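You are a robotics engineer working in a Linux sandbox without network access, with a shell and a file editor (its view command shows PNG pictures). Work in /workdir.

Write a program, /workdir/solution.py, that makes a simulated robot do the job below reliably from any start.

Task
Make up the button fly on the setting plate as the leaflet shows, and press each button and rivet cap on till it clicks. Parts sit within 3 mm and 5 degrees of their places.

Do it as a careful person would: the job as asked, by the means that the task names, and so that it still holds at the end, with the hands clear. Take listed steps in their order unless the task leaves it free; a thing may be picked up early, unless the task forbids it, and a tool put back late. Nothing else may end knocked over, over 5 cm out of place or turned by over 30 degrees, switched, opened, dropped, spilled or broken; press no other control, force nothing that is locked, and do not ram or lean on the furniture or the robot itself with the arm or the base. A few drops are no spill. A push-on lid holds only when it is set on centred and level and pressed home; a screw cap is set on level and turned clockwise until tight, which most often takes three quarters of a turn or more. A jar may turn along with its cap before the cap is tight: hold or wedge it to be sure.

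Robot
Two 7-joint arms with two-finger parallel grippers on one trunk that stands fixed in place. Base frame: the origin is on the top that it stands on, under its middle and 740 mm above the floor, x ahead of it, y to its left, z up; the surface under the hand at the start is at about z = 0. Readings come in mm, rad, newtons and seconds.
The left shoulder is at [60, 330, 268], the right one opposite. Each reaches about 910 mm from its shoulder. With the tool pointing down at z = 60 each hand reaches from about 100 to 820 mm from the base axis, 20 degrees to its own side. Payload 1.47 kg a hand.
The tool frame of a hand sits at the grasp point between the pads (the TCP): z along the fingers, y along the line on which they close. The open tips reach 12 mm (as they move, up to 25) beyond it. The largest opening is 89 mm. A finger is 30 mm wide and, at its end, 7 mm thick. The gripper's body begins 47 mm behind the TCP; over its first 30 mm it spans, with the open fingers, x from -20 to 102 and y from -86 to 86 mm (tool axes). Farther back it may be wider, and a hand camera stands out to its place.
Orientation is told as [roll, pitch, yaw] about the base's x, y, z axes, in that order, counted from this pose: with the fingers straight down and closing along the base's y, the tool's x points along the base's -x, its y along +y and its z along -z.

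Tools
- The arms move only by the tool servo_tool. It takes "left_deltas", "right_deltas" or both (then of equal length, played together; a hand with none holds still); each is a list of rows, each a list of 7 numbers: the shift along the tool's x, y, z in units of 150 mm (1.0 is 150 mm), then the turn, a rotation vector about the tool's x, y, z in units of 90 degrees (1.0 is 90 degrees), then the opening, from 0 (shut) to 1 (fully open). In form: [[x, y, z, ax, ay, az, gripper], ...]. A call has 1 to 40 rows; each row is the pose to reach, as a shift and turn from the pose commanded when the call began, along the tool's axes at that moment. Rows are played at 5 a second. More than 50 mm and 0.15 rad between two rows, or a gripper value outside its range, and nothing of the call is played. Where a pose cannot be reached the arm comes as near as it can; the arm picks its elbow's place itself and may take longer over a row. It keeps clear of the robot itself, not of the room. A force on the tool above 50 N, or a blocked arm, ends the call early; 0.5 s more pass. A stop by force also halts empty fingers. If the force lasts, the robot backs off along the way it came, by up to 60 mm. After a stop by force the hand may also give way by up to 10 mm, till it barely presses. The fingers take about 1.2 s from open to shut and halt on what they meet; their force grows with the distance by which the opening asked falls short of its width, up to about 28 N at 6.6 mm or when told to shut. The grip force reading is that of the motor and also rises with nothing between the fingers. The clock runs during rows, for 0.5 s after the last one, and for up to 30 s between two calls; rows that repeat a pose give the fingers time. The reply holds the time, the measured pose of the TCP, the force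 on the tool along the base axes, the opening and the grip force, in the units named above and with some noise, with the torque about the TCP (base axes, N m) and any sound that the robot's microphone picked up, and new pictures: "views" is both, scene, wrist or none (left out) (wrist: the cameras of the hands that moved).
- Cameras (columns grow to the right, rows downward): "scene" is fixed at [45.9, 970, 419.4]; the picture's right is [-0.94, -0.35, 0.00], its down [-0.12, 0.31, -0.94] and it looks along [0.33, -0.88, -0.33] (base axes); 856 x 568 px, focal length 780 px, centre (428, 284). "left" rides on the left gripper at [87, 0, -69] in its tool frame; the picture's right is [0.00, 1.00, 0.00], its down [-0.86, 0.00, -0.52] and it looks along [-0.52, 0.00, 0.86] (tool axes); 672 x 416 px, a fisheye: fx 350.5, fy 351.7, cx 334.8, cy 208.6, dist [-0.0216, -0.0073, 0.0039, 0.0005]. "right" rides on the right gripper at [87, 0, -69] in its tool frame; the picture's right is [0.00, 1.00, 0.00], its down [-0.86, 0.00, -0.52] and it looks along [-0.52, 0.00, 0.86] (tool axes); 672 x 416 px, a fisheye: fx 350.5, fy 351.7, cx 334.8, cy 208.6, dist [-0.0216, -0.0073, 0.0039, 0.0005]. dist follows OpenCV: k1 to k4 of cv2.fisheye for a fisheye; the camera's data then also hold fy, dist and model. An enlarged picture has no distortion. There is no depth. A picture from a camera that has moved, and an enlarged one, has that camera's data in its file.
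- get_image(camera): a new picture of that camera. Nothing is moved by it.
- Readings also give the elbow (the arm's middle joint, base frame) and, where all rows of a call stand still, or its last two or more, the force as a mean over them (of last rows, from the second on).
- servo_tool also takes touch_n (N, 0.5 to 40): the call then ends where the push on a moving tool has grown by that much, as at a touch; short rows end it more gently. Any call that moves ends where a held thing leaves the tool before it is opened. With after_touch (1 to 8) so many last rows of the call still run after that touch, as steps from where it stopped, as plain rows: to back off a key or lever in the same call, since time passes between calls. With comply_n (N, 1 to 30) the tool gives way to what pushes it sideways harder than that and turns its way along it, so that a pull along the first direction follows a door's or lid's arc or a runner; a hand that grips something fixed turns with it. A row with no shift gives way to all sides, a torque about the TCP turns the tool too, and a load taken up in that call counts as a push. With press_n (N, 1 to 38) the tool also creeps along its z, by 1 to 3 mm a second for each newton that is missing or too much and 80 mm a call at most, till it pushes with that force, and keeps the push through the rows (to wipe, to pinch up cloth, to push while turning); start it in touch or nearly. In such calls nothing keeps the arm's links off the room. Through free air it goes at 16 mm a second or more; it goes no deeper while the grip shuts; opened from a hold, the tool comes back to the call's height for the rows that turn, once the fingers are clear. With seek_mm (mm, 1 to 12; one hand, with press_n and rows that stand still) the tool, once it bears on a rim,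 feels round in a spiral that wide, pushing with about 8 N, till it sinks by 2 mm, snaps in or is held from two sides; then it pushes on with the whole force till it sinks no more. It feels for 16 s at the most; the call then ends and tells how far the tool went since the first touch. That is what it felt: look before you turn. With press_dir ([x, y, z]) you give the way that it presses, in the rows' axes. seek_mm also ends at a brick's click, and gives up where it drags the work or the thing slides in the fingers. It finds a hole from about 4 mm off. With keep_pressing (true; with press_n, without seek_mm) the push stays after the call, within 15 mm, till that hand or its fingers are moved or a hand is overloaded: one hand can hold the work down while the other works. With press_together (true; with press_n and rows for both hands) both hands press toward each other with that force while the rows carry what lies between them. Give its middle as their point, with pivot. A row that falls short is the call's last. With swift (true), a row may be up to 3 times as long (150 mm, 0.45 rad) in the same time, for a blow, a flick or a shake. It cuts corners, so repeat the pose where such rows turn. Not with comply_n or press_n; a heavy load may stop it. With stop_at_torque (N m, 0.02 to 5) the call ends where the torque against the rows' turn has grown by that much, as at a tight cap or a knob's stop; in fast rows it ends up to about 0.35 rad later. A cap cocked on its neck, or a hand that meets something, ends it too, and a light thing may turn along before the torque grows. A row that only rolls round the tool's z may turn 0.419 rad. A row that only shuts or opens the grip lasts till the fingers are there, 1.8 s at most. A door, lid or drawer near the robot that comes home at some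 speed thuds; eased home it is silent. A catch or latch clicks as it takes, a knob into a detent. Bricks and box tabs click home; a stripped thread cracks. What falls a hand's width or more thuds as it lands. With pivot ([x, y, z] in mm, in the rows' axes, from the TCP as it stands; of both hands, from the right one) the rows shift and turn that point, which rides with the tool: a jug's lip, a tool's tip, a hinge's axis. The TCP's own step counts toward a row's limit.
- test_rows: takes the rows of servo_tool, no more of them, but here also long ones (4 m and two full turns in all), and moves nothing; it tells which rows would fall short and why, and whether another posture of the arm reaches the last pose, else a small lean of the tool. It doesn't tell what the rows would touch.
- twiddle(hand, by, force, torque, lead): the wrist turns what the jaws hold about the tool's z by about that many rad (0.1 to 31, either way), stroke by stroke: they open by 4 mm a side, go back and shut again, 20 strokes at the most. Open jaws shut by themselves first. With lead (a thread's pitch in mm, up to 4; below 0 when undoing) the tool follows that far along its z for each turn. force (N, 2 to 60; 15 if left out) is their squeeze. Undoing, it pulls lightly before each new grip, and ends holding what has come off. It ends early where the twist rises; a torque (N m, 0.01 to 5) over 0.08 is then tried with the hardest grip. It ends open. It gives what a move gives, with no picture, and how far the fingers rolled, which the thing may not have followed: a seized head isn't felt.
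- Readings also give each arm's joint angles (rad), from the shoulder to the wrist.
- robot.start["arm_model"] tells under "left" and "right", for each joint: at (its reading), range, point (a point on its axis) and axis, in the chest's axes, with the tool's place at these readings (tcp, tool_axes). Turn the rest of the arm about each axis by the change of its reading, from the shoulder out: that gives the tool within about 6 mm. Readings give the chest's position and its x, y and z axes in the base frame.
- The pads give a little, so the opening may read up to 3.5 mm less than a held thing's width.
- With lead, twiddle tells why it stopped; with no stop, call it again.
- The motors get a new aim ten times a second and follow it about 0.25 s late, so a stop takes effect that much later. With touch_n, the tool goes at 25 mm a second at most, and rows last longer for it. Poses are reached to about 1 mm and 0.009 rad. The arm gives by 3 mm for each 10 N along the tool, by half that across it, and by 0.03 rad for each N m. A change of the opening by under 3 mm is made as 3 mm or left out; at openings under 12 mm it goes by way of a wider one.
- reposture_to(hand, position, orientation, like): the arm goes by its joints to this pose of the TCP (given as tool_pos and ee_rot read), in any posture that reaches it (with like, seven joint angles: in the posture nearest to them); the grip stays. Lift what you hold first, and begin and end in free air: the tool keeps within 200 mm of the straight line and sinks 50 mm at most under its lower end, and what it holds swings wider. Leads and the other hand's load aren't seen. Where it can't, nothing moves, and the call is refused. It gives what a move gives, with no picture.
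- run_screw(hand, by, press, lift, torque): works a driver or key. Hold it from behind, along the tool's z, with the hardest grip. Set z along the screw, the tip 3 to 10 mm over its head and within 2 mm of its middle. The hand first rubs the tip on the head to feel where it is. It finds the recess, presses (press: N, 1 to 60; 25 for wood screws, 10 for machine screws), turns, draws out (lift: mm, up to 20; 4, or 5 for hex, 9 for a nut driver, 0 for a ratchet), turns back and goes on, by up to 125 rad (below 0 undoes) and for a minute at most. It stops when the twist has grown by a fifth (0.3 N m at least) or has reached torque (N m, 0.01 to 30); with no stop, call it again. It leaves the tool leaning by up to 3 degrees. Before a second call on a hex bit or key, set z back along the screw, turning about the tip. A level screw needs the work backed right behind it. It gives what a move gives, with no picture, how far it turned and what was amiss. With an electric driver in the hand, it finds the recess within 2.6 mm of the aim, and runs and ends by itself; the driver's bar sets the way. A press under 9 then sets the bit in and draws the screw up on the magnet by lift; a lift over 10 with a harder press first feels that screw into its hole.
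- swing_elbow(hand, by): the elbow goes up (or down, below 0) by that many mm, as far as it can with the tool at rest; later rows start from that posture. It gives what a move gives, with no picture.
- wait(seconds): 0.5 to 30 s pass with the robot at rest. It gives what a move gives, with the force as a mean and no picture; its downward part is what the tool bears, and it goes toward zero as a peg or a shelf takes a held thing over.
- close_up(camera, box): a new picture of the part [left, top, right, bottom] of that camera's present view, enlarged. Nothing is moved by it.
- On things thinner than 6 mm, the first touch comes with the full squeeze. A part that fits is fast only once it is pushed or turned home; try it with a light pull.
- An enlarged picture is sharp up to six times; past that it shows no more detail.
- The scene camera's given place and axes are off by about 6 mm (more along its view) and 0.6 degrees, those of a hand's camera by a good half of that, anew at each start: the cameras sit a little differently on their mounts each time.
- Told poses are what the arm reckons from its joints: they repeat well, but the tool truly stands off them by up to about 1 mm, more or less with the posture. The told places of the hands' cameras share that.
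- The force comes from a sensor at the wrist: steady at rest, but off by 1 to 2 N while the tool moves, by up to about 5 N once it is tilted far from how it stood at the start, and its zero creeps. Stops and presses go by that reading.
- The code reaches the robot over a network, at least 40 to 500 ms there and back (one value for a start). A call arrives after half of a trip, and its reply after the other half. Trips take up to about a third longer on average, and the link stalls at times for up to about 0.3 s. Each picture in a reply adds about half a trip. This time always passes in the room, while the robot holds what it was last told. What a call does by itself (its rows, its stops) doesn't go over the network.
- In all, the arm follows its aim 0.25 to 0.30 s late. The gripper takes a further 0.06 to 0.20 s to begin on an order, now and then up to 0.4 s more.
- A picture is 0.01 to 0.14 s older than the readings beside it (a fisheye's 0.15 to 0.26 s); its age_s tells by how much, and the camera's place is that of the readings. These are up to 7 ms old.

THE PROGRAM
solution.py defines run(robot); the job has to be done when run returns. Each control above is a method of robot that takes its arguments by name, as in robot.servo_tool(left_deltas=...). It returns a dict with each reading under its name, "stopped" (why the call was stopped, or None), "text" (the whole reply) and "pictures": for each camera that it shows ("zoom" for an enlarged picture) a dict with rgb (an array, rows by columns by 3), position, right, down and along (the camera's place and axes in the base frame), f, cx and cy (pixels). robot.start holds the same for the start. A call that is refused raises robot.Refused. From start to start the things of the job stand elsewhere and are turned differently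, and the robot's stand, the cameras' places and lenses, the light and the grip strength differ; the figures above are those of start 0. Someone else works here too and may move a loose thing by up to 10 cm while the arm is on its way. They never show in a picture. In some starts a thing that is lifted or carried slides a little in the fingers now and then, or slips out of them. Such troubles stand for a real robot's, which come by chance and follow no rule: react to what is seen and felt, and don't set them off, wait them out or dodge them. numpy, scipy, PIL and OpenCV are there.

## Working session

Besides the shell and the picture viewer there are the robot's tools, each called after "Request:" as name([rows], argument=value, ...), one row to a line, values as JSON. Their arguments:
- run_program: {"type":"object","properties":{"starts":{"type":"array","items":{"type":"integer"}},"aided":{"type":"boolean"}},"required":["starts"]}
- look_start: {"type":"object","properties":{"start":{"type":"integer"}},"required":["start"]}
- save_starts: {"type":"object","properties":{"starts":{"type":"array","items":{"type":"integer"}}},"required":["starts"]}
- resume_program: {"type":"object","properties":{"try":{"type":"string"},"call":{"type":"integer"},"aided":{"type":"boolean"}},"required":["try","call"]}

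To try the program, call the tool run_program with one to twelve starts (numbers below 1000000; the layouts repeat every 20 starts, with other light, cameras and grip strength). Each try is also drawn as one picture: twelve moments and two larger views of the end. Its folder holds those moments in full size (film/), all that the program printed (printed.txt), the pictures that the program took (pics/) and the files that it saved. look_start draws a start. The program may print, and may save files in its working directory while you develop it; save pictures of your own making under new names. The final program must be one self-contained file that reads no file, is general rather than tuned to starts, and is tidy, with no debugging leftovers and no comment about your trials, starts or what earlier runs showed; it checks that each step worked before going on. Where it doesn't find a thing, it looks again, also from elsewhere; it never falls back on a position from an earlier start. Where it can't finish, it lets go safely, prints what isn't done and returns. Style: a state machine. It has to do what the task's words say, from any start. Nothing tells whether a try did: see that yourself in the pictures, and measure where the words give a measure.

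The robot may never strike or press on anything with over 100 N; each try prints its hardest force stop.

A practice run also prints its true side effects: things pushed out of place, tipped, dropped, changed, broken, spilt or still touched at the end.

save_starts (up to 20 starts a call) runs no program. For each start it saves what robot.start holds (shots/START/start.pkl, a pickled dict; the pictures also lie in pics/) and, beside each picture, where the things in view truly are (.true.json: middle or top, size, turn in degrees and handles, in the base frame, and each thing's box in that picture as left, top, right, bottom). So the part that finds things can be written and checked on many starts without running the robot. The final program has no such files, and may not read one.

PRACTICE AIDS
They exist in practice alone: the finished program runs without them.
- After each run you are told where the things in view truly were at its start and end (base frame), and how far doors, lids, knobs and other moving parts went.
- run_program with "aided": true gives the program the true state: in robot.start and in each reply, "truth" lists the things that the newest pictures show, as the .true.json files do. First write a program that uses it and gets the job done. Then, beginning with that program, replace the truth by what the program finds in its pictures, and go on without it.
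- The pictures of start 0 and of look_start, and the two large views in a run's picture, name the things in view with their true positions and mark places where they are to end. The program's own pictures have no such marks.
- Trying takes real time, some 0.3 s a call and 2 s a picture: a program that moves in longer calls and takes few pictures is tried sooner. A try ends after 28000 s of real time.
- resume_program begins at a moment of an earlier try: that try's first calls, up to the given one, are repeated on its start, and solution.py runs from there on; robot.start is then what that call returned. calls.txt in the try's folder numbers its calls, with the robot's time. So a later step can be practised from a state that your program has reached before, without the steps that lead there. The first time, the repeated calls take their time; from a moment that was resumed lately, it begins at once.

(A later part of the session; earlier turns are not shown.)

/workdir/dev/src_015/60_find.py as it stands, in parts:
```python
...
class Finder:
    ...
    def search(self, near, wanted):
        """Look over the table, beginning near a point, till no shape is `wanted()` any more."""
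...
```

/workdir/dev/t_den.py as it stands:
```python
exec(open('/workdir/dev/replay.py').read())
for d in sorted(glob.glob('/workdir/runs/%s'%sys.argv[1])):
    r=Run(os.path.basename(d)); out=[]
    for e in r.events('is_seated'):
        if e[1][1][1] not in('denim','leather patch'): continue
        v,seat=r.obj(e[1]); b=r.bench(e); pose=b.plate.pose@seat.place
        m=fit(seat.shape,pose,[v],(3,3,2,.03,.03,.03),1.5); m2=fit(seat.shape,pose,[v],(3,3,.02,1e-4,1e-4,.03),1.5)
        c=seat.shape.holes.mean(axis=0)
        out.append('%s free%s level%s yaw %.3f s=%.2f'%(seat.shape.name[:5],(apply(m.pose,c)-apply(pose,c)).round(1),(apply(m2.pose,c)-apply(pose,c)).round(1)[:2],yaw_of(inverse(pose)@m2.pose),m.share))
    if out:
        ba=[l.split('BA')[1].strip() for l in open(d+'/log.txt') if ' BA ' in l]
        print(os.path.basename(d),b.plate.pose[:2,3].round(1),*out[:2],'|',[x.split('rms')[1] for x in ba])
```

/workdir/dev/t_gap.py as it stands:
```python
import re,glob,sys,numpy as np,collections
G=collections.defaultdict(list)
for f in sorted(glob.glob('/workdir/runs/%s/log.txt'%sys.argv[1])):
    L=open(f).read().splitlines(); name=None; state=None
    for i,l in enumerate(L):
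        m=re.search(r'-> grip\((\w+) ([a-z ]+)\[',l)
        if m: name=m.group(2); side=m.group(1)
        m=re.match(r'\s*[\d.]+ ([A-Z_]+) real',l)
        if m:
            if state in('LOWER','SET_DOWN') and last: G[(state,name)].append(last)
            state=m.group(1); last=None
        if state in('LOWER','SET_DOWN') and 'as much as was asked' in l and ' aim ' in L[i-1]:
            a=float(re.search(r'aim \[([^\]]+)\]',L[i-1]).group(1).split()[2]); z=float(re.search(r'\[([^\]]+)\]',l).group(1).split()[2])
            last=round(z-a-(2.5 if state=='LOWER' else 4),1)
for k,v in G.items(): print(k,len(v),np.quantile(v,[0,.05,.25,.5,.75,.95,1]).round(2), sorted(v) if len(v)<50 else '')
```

```bash
cd /workdir/dev; cat > t_zb2.py <<'E'
import re,glob,numpy as np,os,collections
G=collections.defaultdict(list)
for f in sorted(glob.glob('/workdir/runs/01[2345]*/log.txt')):
    L=open(f).read().splitlines(); state=None; o={}
    for i,l in enumerate(L):
        m=re.search(r'-> grip\((\w+) ([a-z ]+)\[',l)
        if m: name=m.group(2)
        m=re.match(r'\s*[\d.]+ ([A-Z_]+) real',l)
        if m: state=m.group(1)
        if 'as much as was asked' in l and ' aim ' in L[i-1]:
            a=float(re.search(r'aim \[([^\]]+)\]',L[i-1]).group(1).split()[2]); z=float(re.search(r'\[([^\]]+)\]',l).group(1).split()[2])
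            s='left' if ' left ' in l else 'right'
            if state=='CALIBRATE': o[s]=o.get(s,0)+a+5-z
            if state in('LOWER','PRESS_ON_TOP'): G[(state,'pin' if name in('tack','rivet post') else name)].append((z-a-2.5,z-a-2.5-o[s]+.4))
for k,v in G.items():
    v=np.array(v)
    if k[1] in('denim','leather patch'): continue
    print(k,len(v))
    for j in (0,1): print('   ',np.histogram(v[:,j],np.arange(-1.5,3.01,.2))[0], 'sd',v[(v[:,0]<(.6 if k[1]=='pin' else 2))&(v[:,0]>-1),j].std().round(2))
print('   ',np.arange(-1.4,3,.2).round(1))
E
python t_zb2.py; for d in /workdir/runs/015_start*; do b=$(basename $d); o=$(python t_gap.py $b | grep -E "LOWER', '(denim|leather)" | sed -E 's/\[[^]]*\] \[/[/' | tr '\n' ' '); [ -n "$o" ] && echo $b $o && grep -E "held_in.*denim" $d/log.txt | cut -c1-160; done; python t_den.py '015*'
```

```text
('LOWER', 'pin') 381
    [  0   2   0   1   3  30 102  82  51   5   2   0   7  21   8  15  19   7
   2   0   1   2] sd 0.19
    [ 1  2  2  7 19 40 72 64 34 25 12  1  8 18  9 11 14 10  5  3  3  1] sd 0.35
('LOWER', 'button') 182
    [ 0  0  0  0  0  0  0  0  0  2  6 17 59 75 17  4  0  0  0  0  0  0] sd 0.21
    [ 0  0  0  0  0  1  2  3  4  5 14 25 38 29 31 17  6  4  1  0  0  0] sd 0.43
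('LOWER', 'rivet cap') 74
    [ 0  0  0  0  0  1  0  0  0  1  2  4 24 27  8  2  0  0  0  0  0  0] sd 0.27
    [ 0  0  0  0  0  1  0  1  3  3  5 13 12 17  5  4  3  2  0  0  0  0] sd 0.46
('PRESS_ON_TOP', 'rivet cap') 34
    [ 0  0  0  0  0  0  2  0  2  0  0  0  9 13  7  1  0  0  0  0  0  0] sd 0.42
    [ 0  0  0  0  0  0  0  3  0  2  1  3 14  5  1  2  2  1  0  0  0  0] sd 0.46
    [-1.4 -1.2 -1.  -0.8 -0.6 -0.4 -0.2 -0.   0.2  0.4  0.6  0.8  1.   1.2
  1.4  1.6  1.8  2.   2.2  2.4  2.6  2.8]
015_start42 ('LOWER', 'denim') 6 [4.8, 5.1, 5.1, 5.2, 5.5, 6.1]
 384.2      held_in [v77 left denim [57.45  0.   19.29] z[ 0. -0. -1.]] -> [56.57  0.01 20.42] z[ 0.018 -0.006 -1.   ] (1.0s)
 393.9      held_in [v78 left denim [56.57  0.01 20.42] z[ 0.018 -0.006 -1.   ]] -> [56.68 -0.15 20.7 ] z[ 0.022 -0.006 -1.   ] (1.0s)
 403.9      held_in [v79 left denim [56.68 -0.15 20.7 ] z[ 0.022 -0.006 -1.   ]] -> [56.62 -0.27 20.61] z[ 0.021 -0.007 -1.   ] (0.8s)
 413.5      held_in [v80 left denim [56.62 -0.27 20.61] z[ 0.021 -0.007 -1.   ]] -> [56.81 -0.3  20.76] z[ 0.022 -0.006 -1.   ] (1.2s)
 423.6      held_in [v81 left denim [56.81 -0.3  20.76] z[ 0.022 -0.006 -1.   ]] -> [56.58 -0.27 20.55] z[ 0.021 -0.008 -1.   ] (0.9s)
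 433.4      held_in [v82 left denim [56.58 -0.27 20.55] z[ 0.021 -0.008 -1.   ]] -> [56.62 -0.29 20.48] z[ 0.02 -0.01 -1.  ] (0.9s)
 443.0      held_in [v83 left denim [56.62 -0.29 20.48] z[ 0.02 -0.01 -1.  ]] -> [56.63 -0.32 20.54] z[ 0.021 -0.01  -1.   ] (0.9s)
015_start63 ('LOWER', 'denim') 7 [0.6, 2.0, 2.1, 2.1, 3.8, 4.0, 4.0]
 588.9      held_in [v119 left denim [-57.21   0.    19.17] z[ 0.  0. -1.]] -> [-56.54   0.13  16.16] z[ 0.004  0.059 -0.998] (1.0s)
 601.2      held_in [v120 left denim [-56.54   0.13  16.16] z[ 0.004  0.059 -0.998]] -> [-56.     0.16  15.52] z[-0.003  0.083 -0.997] (1.0s)
 612.9      held_in [v121 left denim [-56.     0.16  15.52] z[-0.003  0.083 -0.997]] -> [-55.94   0.15  15.4 ] z[-0.003  0.086 -0.996] (0.9s)
 624.7      held_in [v122 left denim [-55.94   0.15  15.4 ] z[-0.003  0.086 -0.996]] -> [-55.93   0.17  15.51] z[-0.005  0.085 -0.996] (0.9s)
 635.7      held_in [v123 left denim [-55.93   0.17  15.51] z[-0.005  0.085 -0.996]] -> [-55.94   0.11  15.47] z[-0.004  0.084 -0.996] (0.8s)
 646.5      held_in [v124 left denim [-55.94   0.11  15.47] z[-0.004  0.084 -0.996]] -> [-55.93   0.12  15.37] z[-0.003  0.085 -0.996] (0.8s)
 658.0      held_in [v125 left denim [-55.93   0.12  15.37] z[-0.003  0.085 -0.996]] -> [-55.93   0.1   15.43] z[-0.004  0.084 -0.996] (0.8s)
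 714.2      held_in [v134 left denim [-119.99    0.     18.9 ] z[ 0.  0. -1.]] -> [-120.57   -0.82   19.56] z[ 0.001 -0.015 -1.   ] (0.8s)
015_start32 [314.8 230.4] denim free[-0.5  0.3 -0.9] level[-0.4  0.5] yaw -0.003 s=0.76 leath free[-0.3 -0.3 -1. ] level[-0.2  0.8] yaw 0.001 s=0.78 | [' 0.319 max 1.55 n 111', ' 0.243 max 0.62 n 102']
015_start37 [315.3 229.7] denim free[ 0.4 -0.5 -0.9] level[ 0.3 -0.8] yaw -0.000 s=0.78 leath free[-0.5 -0.2 -0.9] level[-0.5  0.5] yaw -0.001 s=0.74 | [' 0.131 max 0.47 n 111', ' 0.097 max 0.26 n 102']
015_start42 [315.1 230.8] denim free[-0.7  0.3 -0.5] level[-0.7  0.4] yaw -0.003 s=0.64 leath free[ 0.1 -0.8 -1.2] level[-0.1 -0.1] yaw -0.000 s=0.78 | [' 0.084 max 0.22 n 111', ' 0.284 max 1.08 n 99']
015_start61 [364.5 180.6] denim free[-0.2 -0.3 -0.6] level[-0.2 -0.6] yaw -0.002 s=0.78 leath free[ 0.4 -0.1 -1.1] level[ 0.3 -0.9] yaw 0.008 s=0.75 | [' 38.278 max 169.43 n 108', ' 0.148 max 0.43 n 105']
015_start63 [313.5 180.4] denim free[ 0.6 -0.5 -1.1] level[ 0.5 -1.2] yaw -0.000 s=0.69 leath free[ 0.7 -0.2 -0.7] level[0.6 0.2] yaw 0.002 s=0.67 | [' 0.132 max 0.30 n 102', ' 0.102 max 0.36 n 99']
015_start64 [364.6 179.9] denim free[-0.4 -0.1 -1.4] level[-0.4 -0.6] yaw -0.004 s=0.76 leath free[-0.   0.6 -0.4] level[-0.   0.3] yaw -0.012 s=0.73 | [' 0.077 max 0.15 n 102', ' 0.199 max 0.48 n 105']
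015_start67 [314.4 229.5] denim free[-0.1  0.2 -0.5] level[-0.   0.4] yaw 0.003 s=0.74 leath free[ 0.4 -0.8 -1.3] level[0.1 0.2] yaw 0.007 s=0.77 | [' 0.112 max 0.45 n 111', ' 0.106 max 0.32 n 102']
015_start70 [364.9 179.8] denim free[-0.8  0.2 -0.6] level[-0.7  0.3] yaw 0.003 s=0.72 leath free[ 0.1 -1.  -1.1] level[-0.1  0.1] yaw -0.019 s=0.75 | [' 0.113 max 0.22 n 105', ' 0.187 max 0.41 n 105']
015_start71 [365.1 180. ] denim free[-0.4 -0.3 -0.5] level[-0.3 -0.1] yaw 0.004 s=0.79 leath free[ 0.2 -1.4 -0.9] level[ 0.1 -0.6] yaw 0.004 s=0.76 | [' 0.053 max 0.13 n 102', ' 0.076 max 0.23 n 108']
015_start74 [314.3 181. ] denim free[-0.1  0.6 -0.8] level[-0.1  0.8] yaw -0.003 s=0.69 leath free[-0.7 -1.4 -1.3] level[-0.8  0. ] yaw 0.004 s=0.77 | [' 0.079 max 0.16 n 102', ' 0.074 max 0.24 n 105']
015_start75 [365.  180.1] denim free[-0.  -0.1 -0.7] level[0.  0.1] yaw -0.000 s=0.72 leath free[ 0.9 -0.1 -0.8] level[0.8 0.5] yaw 0.000 s=0.78 | [' 0.074 max 0.19 n 102', ' 0.148 max 0.33 n 102']
015_start79 [315.4 230.1] denim free[-1.   0.4 -0.9] level[-1.   0.6] yaw -0.008 s=0.82 leath free[-0.6  0.1 -1.2] level[-0.5  1.1] yaw 0.009 s=0.70 | [' 0.109 max 0.30 n 108', ' 0.107 max 0.22 n 105']
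```

```bash
cd /workdir; ls; wc -l dev/src/*; cat dev/src/00_head.py dev/src/10_shapes.py dev/src/20_vision.py
```

```text
__pycache__
dev
pics
runs
shots
solution.py
start0
   118 dev/src/00_head.py
   138 dev/src/10_shapes.py
   272 dev/src/20_vision.py
   133 dev/src/30_bench.py
   240 dev/src/40_arm.py
   358 dev/src/50_plan.py
   332 dev/src/60_find.py
   436 dev/src/70_job.py
    82 dev/src/90_debug.py
     5 dev/src/91_survey.py
    18 dev/src/92_right.py
     3 dev/src/93_cal.py
  2135 total
"""Make up the button fly on the setting plate.

The leaflet's order is: five tacks and two rivet posts into the plate's recesses, the denim over
them, the leather patch over the posts, then five buttons and two caps pressed on till they click.

Everything is found in the hand cameras' pictures by fitting the parts' outlines to edges. A part
that has fallen over is stood up on a free spot first. `Job` is the state machine.
Lengths are in mm, angles in rad, forces in N; poses are 4 x 4 matrices in the base frame.
"""
import collections
import contextlib
import functools
import itertools

import cv2
import numpy as np
from scipy.optimize import least_squares
from scipy.sparse.csgraph import dijkstra
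from scipy.spatial.transform import Rotation

UP = np.array([0.0, 0.0, 1.0])
DOWN = np.diag([-1.0, 1.0, -1.0, 1.0])  # the tool with its fingers straight down
DEGREE = np.pi / 180
inverse = np.linalg.inv


class Setback(Exception):
    """A step did not work; the job tidies up, looks again and goes on."""


class NoWay(Setback):
    """An arm cannot be brought to where it is wanted; nothing has come to harm."""


# --------------------------------------------------------------------------------------------
# Poses
# --------------------------------------------------------------------------------------------

def length(vectors):
    return np.linalg.norm(vectors, axis=-1)


def unit(vectors):
    return vectors / (length(vectors)[..., None] + 1e-12)


def shift(offsets):
    offsets = np.asarray(offsets, float)
    poses = np.tile(np.eye(4), offsets.shape[:-1] + (1, 1))
    poses[..., :3, 3] = offsets
    return poses


def turn(axis, angles):
    poses = np.tile(np.eye(4), np.shape(angles) + (1, 1))
    i, j = {"x": (1, 2), "y": (2, 0), "z": (0, 1)}[axis]
    poses[..., i, i] = poses[..., j, j] = np.cos(angles)
    poses[..., j, i], poses[..., i, j] = np.sin(angles), -np.sin(angles)
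    return poses


def apply(poses, points):
    """The points carried by one pose, or a list of points carried by each of many poses."""
    origin = poses[:3, 3] if poses.ndim == 2 else poses[..., None, :3, 3]
    return np.asarray(points) @ np.swapaxes(poses[..., :3, :3], -1, -2) + origin


def lowest(poses, points):
    return apply(poses, points)[..., 2].min(axis=-1)


def raised(pose, height):
    return shift(height * UP) @ pose


def nudged(pose, offset, rotation, pivot):
    """The pose turned about a pivot by a rotation vector, then shifted."""
    motion = np.eye(4)
    motion[:3, :3] = Rotation.from_rotvec(rotation).as_matrix()
    return shift(pivot + offset) @ motion @ shift(-pivot) @ pose


def rotation_between(first, second):
    """The rotation vector, in base axes, that takes the first pose's axes to the second's."""
    return Rotation.from_matrix(second[:3, :3] @ first[:3, :3].T).as_rotvec()


def along(axis):
    """A pose with this z axis and a level y axis."""
    return turn("z", np.arctan2(axis[1], axis[0])) @ turn("y", np.arccos(np.clip(axis[2], -1, 1)))


def tilt_of(poses):
    return np.arccos(np.clip(poses[..., 2, 2], -1, 1))


def yaw_of(pose):
    return np.arctan2(pose[1, 0], pose[0, 0])


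def full_turn(count):
    return np.arange(count) * 2 * np.pi / count


def circle(count):
    angles = full_turn(count)
    return np.stack([np.cos(angles), np.sin(angles), np.zeros(count)], axis=1)


def grid(xs, ys, z=0.0):
    return np.stack(np.broadcast_arrays(np.asarray(xs, float)[:, None], ys, z), axis=-1)


def spread(half, step):
    count = int(round(half / step))
    return np.arange(-count, count + 1) * step


# --------------------------------------------------------------------------------------------
# The shapes of the things
# --------------------------------------------------------------------------------------------

class Turned:
    """A small metal part, round about its z axis, with its origin in its underside.

    pieces: convex profiles as (height, radius); marks: circles that show as creases;
    bands: (height, width) where the fingers can hold it; steady: the tilt from which it still
    falls upright; bite: how far the fingertips go past the first band when it is fitted.
    """

    def __init__(self, name, metal, pieces, marks=(), bands=(), steady=0.0, bite=0.0):
        self.name, self.metal, self.marks, self.bands = name, metal, marks, bands
        self.steady, self.bite = steady, bite
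        self.pieces = [np.array(piece, float) for piece in pieces]
        self.height, self.radius = np.vstack(self.pieces).max(axis=0)
        self.middle = UP * self.height / 2
        self.cloud = np.vstack([h * UP + r * circle(24) for h, r in np.vstack(self.pieces)])

    def outline(self, pose, eye):
        """Points, tangents and weights (1 on the silhouette) of the edges that the eye sees."""
        sight = unit(apply(inverse(pose), eye) - self.middle)
        points, tangents, weights = self._edges(2 * int(np.arccos(sight[2]) / DEGREE / 2) + 1)
        facing = pose @ turn("z", np.arctan2(sight[1], sight[0]))
        return apply(facing, points), tangents @ facing[:3, :3].T, weights

    @functools.lru_cache(maxsize=None)
    def _edges(self, degrees):
        across, side, sight = turn("y", degrees * DEGREE)[:3, :3].T
        points, tangents = [], []
        for piece in self.pieces:
            cloud = np.vstack([h * UP + r * circle(72) for h, r in piece])
            flat = np.stack([cloud @ across, cloud @ side], axis=1)
            hull = cv2.convexHull(flat.astype(np.float32), returnPoints=False)[:, 0]
            hull = np.append(hull, hull[0])
            run = np.append(0, np.cumsum(length(np.diff(flat[hull], axis=0))))
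            stops = np.arange(0.3, run[-1], 0.6)
            points.append(np.stack([np.interp(stops, run, c) for c in cloud[hull].T], axis=1))
            tangents.append(np.diff(cloud[hull], axis=0)[np.searchsorted(run, stops) - 1])
        on_hulls = sum(map(len, points))
        for h, r in self.marks:
            spokes = circle(int(10 * r))
            points.append(h * UP + r * spokes)
            tangents.append(np.cross(UP, spokes))
        points, tangents = np.vstack(points), np.vstack(tangents)
        depths = spread(20, 0.25)
        rays = points[:, None] + depths[:, None] * sight
        within = np.zeros(rays.shape[:2], bool)
        for piece in self.pieces:
            radius = np.interp(rays[..., 2], piece[:, 0], piece[:, 1], left=0, right=0)
            within |= (length(rays[..., :2]) < radius - 0.1) & (abs(depths) > 0.3)
        shown = ~within[:, depths > 0].any(axis=1)
        doubled = length(np.cross(points[:, None] - points, sight)) < 0.35
        shown &= ~(np.tril(doubled, -1) & shown).any(axis=1)
        weights = np.where(within.any(axis=1), 0.8, 1.0)
        weights[on_hulls:] = 0.5
        return points[shown], tangents[shown], weights[shown]


class Flat:
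    """A flat thing with its origin in its top face.

    corners: its outline, anticlockwise; frame: a closed line printed on it;
    holes, radii: the circles that show round each hole.
    """

    def __init__(self, name, thickness, corners, frame=(), holes=(), radii=(), rimmed=True):
        self.name, self.thickness, self.radii = name, thickness, radii
        self.corners = np.array([(x, y, 0.0) for x, y in corners])
        self.holes = np.array([(x, y, 0.0) for x, y in holes])
        self.cloud = np.vstack([self.corners, self.corners - thickness * UP])
        self.low, self.high = self.cloud.min(axis=0), self.cloud.max(axis=0)
        self.middle = (self.low + self.high) / 2 * (1, 1, 0)
        self.radius = length(self.high - self.middle)
        lines = [self._line(self.corners)] if rimmed else []
        lines += [self._line(np.array([(x, y, 0.0) for x, y in frame]))] if frame else []
        for hole, circles in zip(self.holes, radii):
            lines += [(hole + r * circle(36), np.cross(UP, circle(36))) for r in circles]
        self.points, self.tangents = (np.vstack(a) for a in zip(*lines))
        self.rim = np.arange(len(lines[0][0]) if rimmed else 0)

    @staticmethod
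    def _line(corners):
        sides = np.roll(corners, -1, axis=0) - corners
        counts = np.ceil(length(sides) / min(5, length(sides).sum() / 100)).astype(int)
        points = [corner + side * (np.arange(count)[:, None] + 0.5) / count
                  for corner, side, count in zip(corners, sides, counts)]
        return np.vstack(points), np.repeat(unit(sides), counts, axis=0)

    def outline(self, pose, eye):
        """Points, tangents and weights of the edges that show from the eye."""
        sight = apply(inverse(pose), eye) - self.points[self.rim]
        facing = self.rim[(np.cross(self.tangents[self.rim], UP) * sight).sum(axis=1) > 0]
        points = self.points.copy()
        points[facing] -= self.thickness * UP
        return apply(pose, points), self.tangents @ pose[:3, :3].T, np.ones(len(points))


def oblong(x0, x1, y0, y1):
    return [(x0, y0), (x1, y0), (x1, y1), (x0, y1)]


TACK = Turned("tack", "steel", [[(0, 6), (1.5, 6)], [(1.5, 1.5), (9.3, 1.5), (12, 0.35)]],
              marks=[(0, 6), (1.5, 6)],
              bands=[(6.5, 3), (0.75, 12)], steady=45 * DEGREE, bite=3.0)
POST = Turned("rivet post", "copper", [[(0, 5), (1.5, 5)], [(1.5, 1.5), (11.2, 1.5), (14, 0.3)]],
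              marks=[(0, 5), (1.5, 5)],
              bands=[(6.5, 3), (0.75, 10)], steady=35 * DEGREE, bite=3.0)
BUTTON = Turned("button", "brass",
                [[(0, 4.75), (6, 4.75)], [(6, 8.2), (7.2, 9.5), (10, 9.5), (10.6, 8.7)]],
                marks=[(0, 4.75), (0, 2.7), (10, 9.5), (10.6, 8.7), (10.6, 7.45), (10.6, 2.8)],
                bands=[(8.5, 19), (0.6, 9.5)], steady=18 * DEGREE, bite=4.5)
CAP = Turned("rivet cap", "copper",
             [[(0, 5.9), (3, 5.55)], [(3, 5.55), (3.4, 6), (6.2, 6), (7, 5.2)]],
             marks=[(0, 5.9), (0, 2.7), (6.2, 6), (7, 5.2), (7, 3.95), (7, 2.75)],
             bands=[(4.5, 12), (2, 12)], steady=35 * DEGREE, bite=2.7)

ROW = [(0, -38.0 * k) for k in range(5)]
PAIR = [(-45.0, 0), (-87.0, 0)]
BARE_SPOT = (-66, -133, 0)  # on the plate, well away from its recesses and edges
RECESS = 2.0
PLATE = Flat("setting plate", 12, oblong(-115, 34, -185, 34), holes=ROW + PAIR,
             radii=[(8.3, 9.5)] * 5 + [(7.3, 8.5)] * 2, rimmed=False)
DENIM = Flat("denim", 4, [(-21, -175), (21, -175), (21, 21), (-112, 21), (-112, -21), (-21, -21)],
             holes=ROW + PAIR, radii=[(2.8, 3.7)] * 7)
PATCH = Flat("leather patch", 3, oblong(-34, 34, -17, 17), holes=[(-21, 0), (21, 0)],
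             radii=[(2.6,)] * 2)
MAT = Flat("mat", 9, oblong(-150, 150, -338, 338), frame=oblong(-147, 147, -335, 335))
LEAFLET = Flat("leaflet", 3, oblong(0, 300, -210, 210))
FINGERTIPS = Flat("shut fingertips", 0, oblong(0, 14, -6.1, 6.1))
LEAFLET_SLOPE = 60 * DEGREE
PLATE_TOP = MAT.thickness + PLATE.thickness
SMALL = (TACK, POST, BUTTON, CAP)
PINS = (TACK, POST)
SHAFTS = {pin: Turned(pin.name, pin.metal, pin.pieces[1:]) for pin in PINS}


# --------------------------------------------------------------------------------------------
# Seeing
# --------------------------------------------------------------------------------------------

def pixels_of(lens, rays):
    """Where rays in a camera's own axes (right, down, along) show in its picture."""
    if lens.get("model") == "fisheye":
        off_axis = length(rays[..., :2]) + 1e-9
        angle = np.arctan2(off_axis, rays[..., 2])
        scale = angle * np.polyval(np.append(1, lens["dist"])[::-1], angle ** 2) / off_axis
    else:
        scale = 1 / np.maximum(rays[..., 2], 1e-3)
    focal = (lens["f"], lens.get("fy") or lens["f"])
    return rays[..., :2] * scale[..., None] * focal + (lens["cx"], lens["cy"])


class View:
    """A picture, the camera's pose, and the solids that may hide things in it.

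    Colours are kept as logarithms (brightness, red over green, green over blue), so that
    differences between them do not depend on the light.
    """

    def __init__(self, picture, camera, screens):
        self.lens = {key: picture.get(key) for key in ("model", "dist", "f", "fy", "cx", "cy")}
        self.camera, self.eye, self.screens = camera, camera[:3, 3], screens
        red, green, blue = np.log(np.asarray(picture["rgb"], np.float32) + 14).transpose(2, 0, 1)
        self.colours = np.dstack([(red + green + blue) / 3, red - green, green - blue])

    def pixels(self, points):
        return pixels_of(self.lens, apply(inverse(self.camera), points))

    def grain(self, point):
        """The size of a pixel at this point."""
        return length(point - self.eye) / self.lens["f"]

    def at_height(self, point, height):
        """Where the line of sight to a point passes this height."""
        return point + (self.eye - point) * (height - point[2]) / (self.eye - point)[2]

    def frames(self, points, margin=2):
        """Whether the points fall in the picture, short of a fisheye's dark corners."""
        pixels = self.pixels(points)
        size = np.array(self.colours.shape[1::-1])
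        return (((pixels >= margin) & (pixels < size - margin)).all(axis=-1)
                & (unit(points - self.eye) @ self.camera[:3, 2] > 0.55))

    def sees(self, points, margin=2):
        return self.frames(points, margin) & ~self.screens.hide(self.eye, points)

    def sample(self, points, blur):
        """The colours at a two-dimensional array of points, blurred by so many pixels."""
        pixels = self.pixels(points).astype(np.float32)
        size = np.array(self.colours.shape[1::-1])
        low = np.clip(pixels.min(axis=(0, 1)) - 3 * blur - 1, 0, size - 2).astype(int)
        high = np.clip(pixels.max(axis=(0, 1)) + 3 * blur + 2, low + 2, size).astype(int)
        crop = cv2.GaussianBlur(self.colours[low[1]:high[1], low[0]:high[0]], (0, 0), blur)
        return cv2.remap(crop, pixels - low.astype(np.float32), None, cv2.INTER_LINEAR,
                         borderMode=cv2.BORDER_REPLICATE)

    def edge_field(self, points):
        """On a square grid of points: how clear an edge is (0 to 1) and, as the complex
        number's angle, twice the angle at which it runs."""
        middle = points.mean(axis=(0, 1))
        stride = length(points[1, 0] - points[0, 0]) / self.grain(middle)
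        first, second = np.gradient(self.sample(points, max(0.6, stride / 2)), axis=(0, 1))
        energy = (first ** 2 + second ** 2).sum(axis=2) + (0.03 * min(1, stride)) ** 2
        return (-((first + 1j * second) ** 2).sum(axis=2) / energy).astype(np.complex64)

    def edge_gaps(self, points, normals, window):
        """How far along its normal each point is from an edge nearby that runs the same way,
        and how sure that is."""
        grain = self.grain(points.mean(axis=0))
        blur = max(0.7, 0.07 / grain, window / grain / 6)
        step = blur * grain * 0.7
        offsets = spread(3 * window + 2 * step, step)
        lines = points[:, None] + offsets[:, None] * normals[:, None]
        aside = 1.5 * step * unit(np.cross(normals, points - self.eye))[:, None]
        left, right = np.split(self.sample(np.vstack([lines + aside, lines - aside]), blur), 2)
        colours = (left + right) / 2
        slope = length(colours[:, 2:] - colours[:, :-2])
        before, here, after = slope[:, :-2], slope[:, 1:-1], slope[:, 2:]
        bend = np.minimum(before - 2 * here + after, -1e-6)
        gaps = offsets[2:-2] + step * np.clip((before - after) / (2 * bend), -1, 1)
        askew = length(left - right)[:, 2:-2] / (here + 1e-6)
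        peaks = (here > before) & (here >= after)
        near = np.exp(-0.5 * (gaps / window) ** 2 - 2 * askew ** 2) * peaks
        votes = (near * here) ** 2
        gap = (votes * gaps).sum(axis=1) / (votes.sum(axis=1) + 1e-12)
        faint = 0.012 + 2 * np.quantile(slope, 0.25)
        return gap, (near * here ** 2 / (here ** 2 + min(faint, 0.04) ** 2)).max(axis=1)


class Match:
    """A fitted pose, the share of the outline found in the last view, and the weight of all
    the outline that was found less that of the outline that was missed."""

    def __init__(self, shape, pose, share, evidence):
        self.shape, self.pose, self.share, self.evidence = shape, pose, share, evidence
        self.middle = apply(pose, shape.middle)


def fit(shape, pose, views, slack, capture, axes=np.eye(3), slips=()):
    """Draw a shape's outline onto the edges in the views, from up to `capture` mm away.

    slack: how far the pose may be off along and about each of the axes;
    slips: how each earlier view shows it shifted against the last one, which gives the pose.
    """
    errors = np.append(np.zeros(6), slips)
    prior = np.diag(np.append(slack, np.ones(len(errors) - 6)) ** -2.0)
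    for window in np.append(np.geomspace(capture, 0.2, 7), [0.2] * 3):
        pivot = apply(pose, shape.middle)
        matrix, vector, evidence = prior.copy(), -prior @ errors, 0.0
        for k, view in enumerate(views):
            own = slice(6 + 3 * k, 9 + 3 * k)
            offset = np.zeros(3) if k == len(views) - 1 else errors[own]
            points, tangents, weights = shape.outline(pose, view.eye)
            seen = view.sees(points + offset)
            if seen.sum() < 6:
                share = 0.0
                continue
            points, weights = points[seen], weights[seen]
            normals = unit(np.cross(points - view.eye, tangents[seen]))
            width = max(window, view.grain(pivot))
            gaps, trust = view.edge_gaps(points + offset, normals, width)
            rows = np.zeros((len(points), len(errors)))
            rows[:, :3], rows[:, 3:6] = normals @ axes, np.cross(points - pivot, normals) @ axes
            if k < len(views) - 1:
                rows[:, own] = normals
            weighted = rows.T * (weights * trust / width ** 2)
            matrix += weighted @ rows
            vector += weighted @ gaps
            share = weights @ trust / weights.sum()
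            evidence += weights @ (trust - 0.4) / len(views)
        change = np.linalg.solve(matrix, vector)
        errors += change
        pose = nudged(pose, axes @ change[:3], axes @ change[3:6], pivot)
    return Match(shape, pose, share, evidence)


def stoutest(matches):
    return max(matches, key=lambda match: match.evidence)


def fit_among(shape, poses, view, slack, capture, axes=np.eye(3)):
    """The best of the fits that begin at these poses."""
    return stoutest(fit(shape, pose, [view], slack, capture, axes) for pose in poses)


def clarity(shape, pose, view):
    """How much of a small part's silhouette shows as an edge; what is hidden counts as poor."""
    points, tangents, weights = shape.outline(pose, view.eye)
    points, tangents = points[weights == 1], tangents[weights == 1]
    _, trust = view.edge_gaps(points, unit(np.cross(points - view.eye, tangents)), 0.45)
    return np.where(view.sees(points), trust, 0.4).mean()


def directions(count):
    """So many directions spread evenly over the sphere."""
    z, angle = np.linspace(1, -1, count), np.arange(count) * np.pi * (3 - np.sqrt(5))
    radius = np.sqrt(1 - z ** 2)
    return np.stack([radius * np.cos(angle), radius * np.sin(angle), z], axis=1)


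def guess_turned(shape, axes, point, views, level):
    """The likeliest poses of a small part near a point, resting on a surface at this level,
    each with the slips of the earlier views."""
    step, span = 0.5, 26
    ticks = spread(span * step + 12, step)
    fields = []
    for view in views:
        plane = along(unit(view.eye - point))[:3, :2]
        field = view.edge_field(point + grid(ticks, ticks)[..., :2] @ plane.T)
        windows = np.lib.stride_tricks.sliding_window_view(field, (2 * span + 1,) * 2)
        fields.append((view.eye, plane, windows))
    around, guesses = grid(spread(8, step), spread(8, step)), []
    leeway = (length(grid(spread(2, step), spread(2, step))) < 2.1).astype(np.uint8)
    for axis in axes:
        pose = shift(point) @ along(axis) @ shift(-shape.middle)
        offsets, scores = around + UP * (level - lowest(pose, shape.cloud)), []
        for eye, plane, windows in fields:
            points, tangents, weights = shape.outline(pose, eye)
            cells = np.rint((points - point) @ plane / step).astype(int) + len(windows) // 2
            kernel = (unit(tangents @ plane) @ (1, -1j)) ** 2 * weights / np.sqrt(weights.sum())
            match = np.tensordot(kernel.astype(np.complex64), windows[tuple(cells.T)], 1).real
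            places = np.clip(np.rint(offsets @ plane / step).astype(int), -span, span) + span
            scores.append(match[places[..., 0], places[..., 1]])
        total = scores.pop() + sum(cv2.dilate(score, leeway) for score in scores)
        best = offsets[total == total.max()][0]
        near = length(offsets - best) < 2.1
        slips = [offsets[near][score[near].argmax()] - best for score in scores]
        guesses.append((total.max(), shift(best) @ pose, slips))
    unlike = []
    for _, pose, slips in sorted(guesses, key=lambda guess: -guess[0]):
        if all(pose[:3, 2] @ other[:3, 2] < 0.93 for other, _ in unlike):
            unlike.append((pose, slips))
    return unlike[:5]


def guess_holed(shape, point, half, view):
    """The level pose, at the point's height, in which a flat thing's holes show best."""
    step = 0.7
    points = point + grid(spread(half, step), spread(half, step))
    field = view.edge_field(points)
    spokes = grid(spread(12, step), spread(12, step)) @ (1, 1j, 0)
    ring = sum(np.exp(-((abs(spokes) - radius) / step) ** 2) for radius in shape.radii[0])
    kernel = (-np.exp(2j * np.angle(spokes)) * ring / ring.sum()).astype(np.complex64)
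    match = cv2.filter2D(field.real, -1, kernel.real) + cv2.filter2D(field.imag, -1, kernel.imag)
    peaks = match == cv2.dilate(match, np.ones((15, 15)))
    centres = points[peaks][np.argsort(-match[peaks])[:12]]
    poses = (shift(centres)[:, None, None] @ turn("z", full_turn(360))[:, None]
             @ shift(-shape.holes)).reshape(-1, 4, 4)
    cells = np.rint((apply(poses, shape.holes) - points[0, 0])[..., :2] / step).astype(int)
    cells = np.clip(cells, 0, len(points) - 1)
    lenient = match + cv2.dilate(match, np.ones((7, 7)))
    return poses[lenient[cells[..., 0], cells[..., 1]].sum(axis=1).argmax()]


def clearest(shape, poses, view):
    """Of these poses of a large thing, the one in which its outline shows best."""
    points, normals = shape.points[shape.rim], np.cross(shape.tangents[shape.rim], UP)
    inside, outside = (view.sample(apply(poses, points + way * normals), 1) for way in (-1.5, 1.5))
    contrast = np.minimum(length(inside - outside), 0.25) * view.frames(apply(poses, points))
    return poses[contrast.sum(axis=1).argmax()]


def line_kernel(angle, size):
    kernel = np.zeros((size, size), np.uint8)
    reach = np.rint(size // 2 * np.array([np.cos(angle), np.sin(angle)])).astype(int)
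    return cv2.line(kernel, (size // 2 - reach).tolist(), (size // 2 + reach).tolist(), 1)


def find_spots(view, points):
    """Small compact marks on a 1 mm grid of points, as (strength, point)."""
    colours = view.sample(points, 0.9)
    kernels = [line_kernel(angle, 31) for angle in full_turn(12) / 2]
    standing_out = np.zeros_like(colours)
    for signed in (colours, -colours):
        ground = np.max([cv2.morphologyEx(signed, cv2.MORPH_OPEN, k) for k in kernels], axis=0)
        standing_out += signed - ground
    strength = cv2.GaussianBlur(length(standing_out), (0, 0), 3)
    strength -= cv2.GaussianBlur(np.minimum(strength, 2 * np.median(strength)), (0, 0), 15)
    peaks = (strength == cv2.dilate(strength, np.ones((15, 15)))) & (strength > 0.05)
    return list(zip(strength[peaks], points[peaks]))


def metal_at(view, point):
    """What a small part at this point is made of, by its colour against its surroundings."""
    offsets = grid(spread(24, 0.5), spread(24, 0.5))
    colours = view.sample(point + offsets, 1.5)
    colours -= np.median(colours[length(offsets) > 14], axis=0)
    _, red, yellow = colours[length(offsets) < 8].T
    if np.mean((yellow > 0.5) & (yellow > 1.8 * red)) > 0.25:
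        return "brass"
    return "copper" if np.mean((red > 0.4) & (red > yellow)) > 0.06 else "steel"


def find_swatches(view, points, shape):
    """The middles of the areas, on a 1 mm grid, that have the denim's or the patch's colour."""
    usual = np.median(view.colours[::4, ::4], axis=(0, 1))
    light, red, yellow = (view.sample(points, 1.5) - usual).transpose(2, 0, 1)
    if shape is DENIM:
        mask = (yellow < -0.3) & (light < -0.3)
    else:
        mask = (red > 0.28) & (red > 0.7 * yellow)
    mask = cv2.morphologyEx(mask.astype(np.uint8), cv2.MORPH_CLOSE, np.ones((9, 9)))
    mask = cv2.morphologyEx(mask, cv2.MORPH_OPEN, np.ones((19, 19)))
    count, labels = cv2.connectedComponents(mask)
    middles = [points[labels == label].mean(axis=0) for label in range(1, count)]
    return [middle for middle in middles if view.sees(middle + 12 * UP, margin=12)]
```

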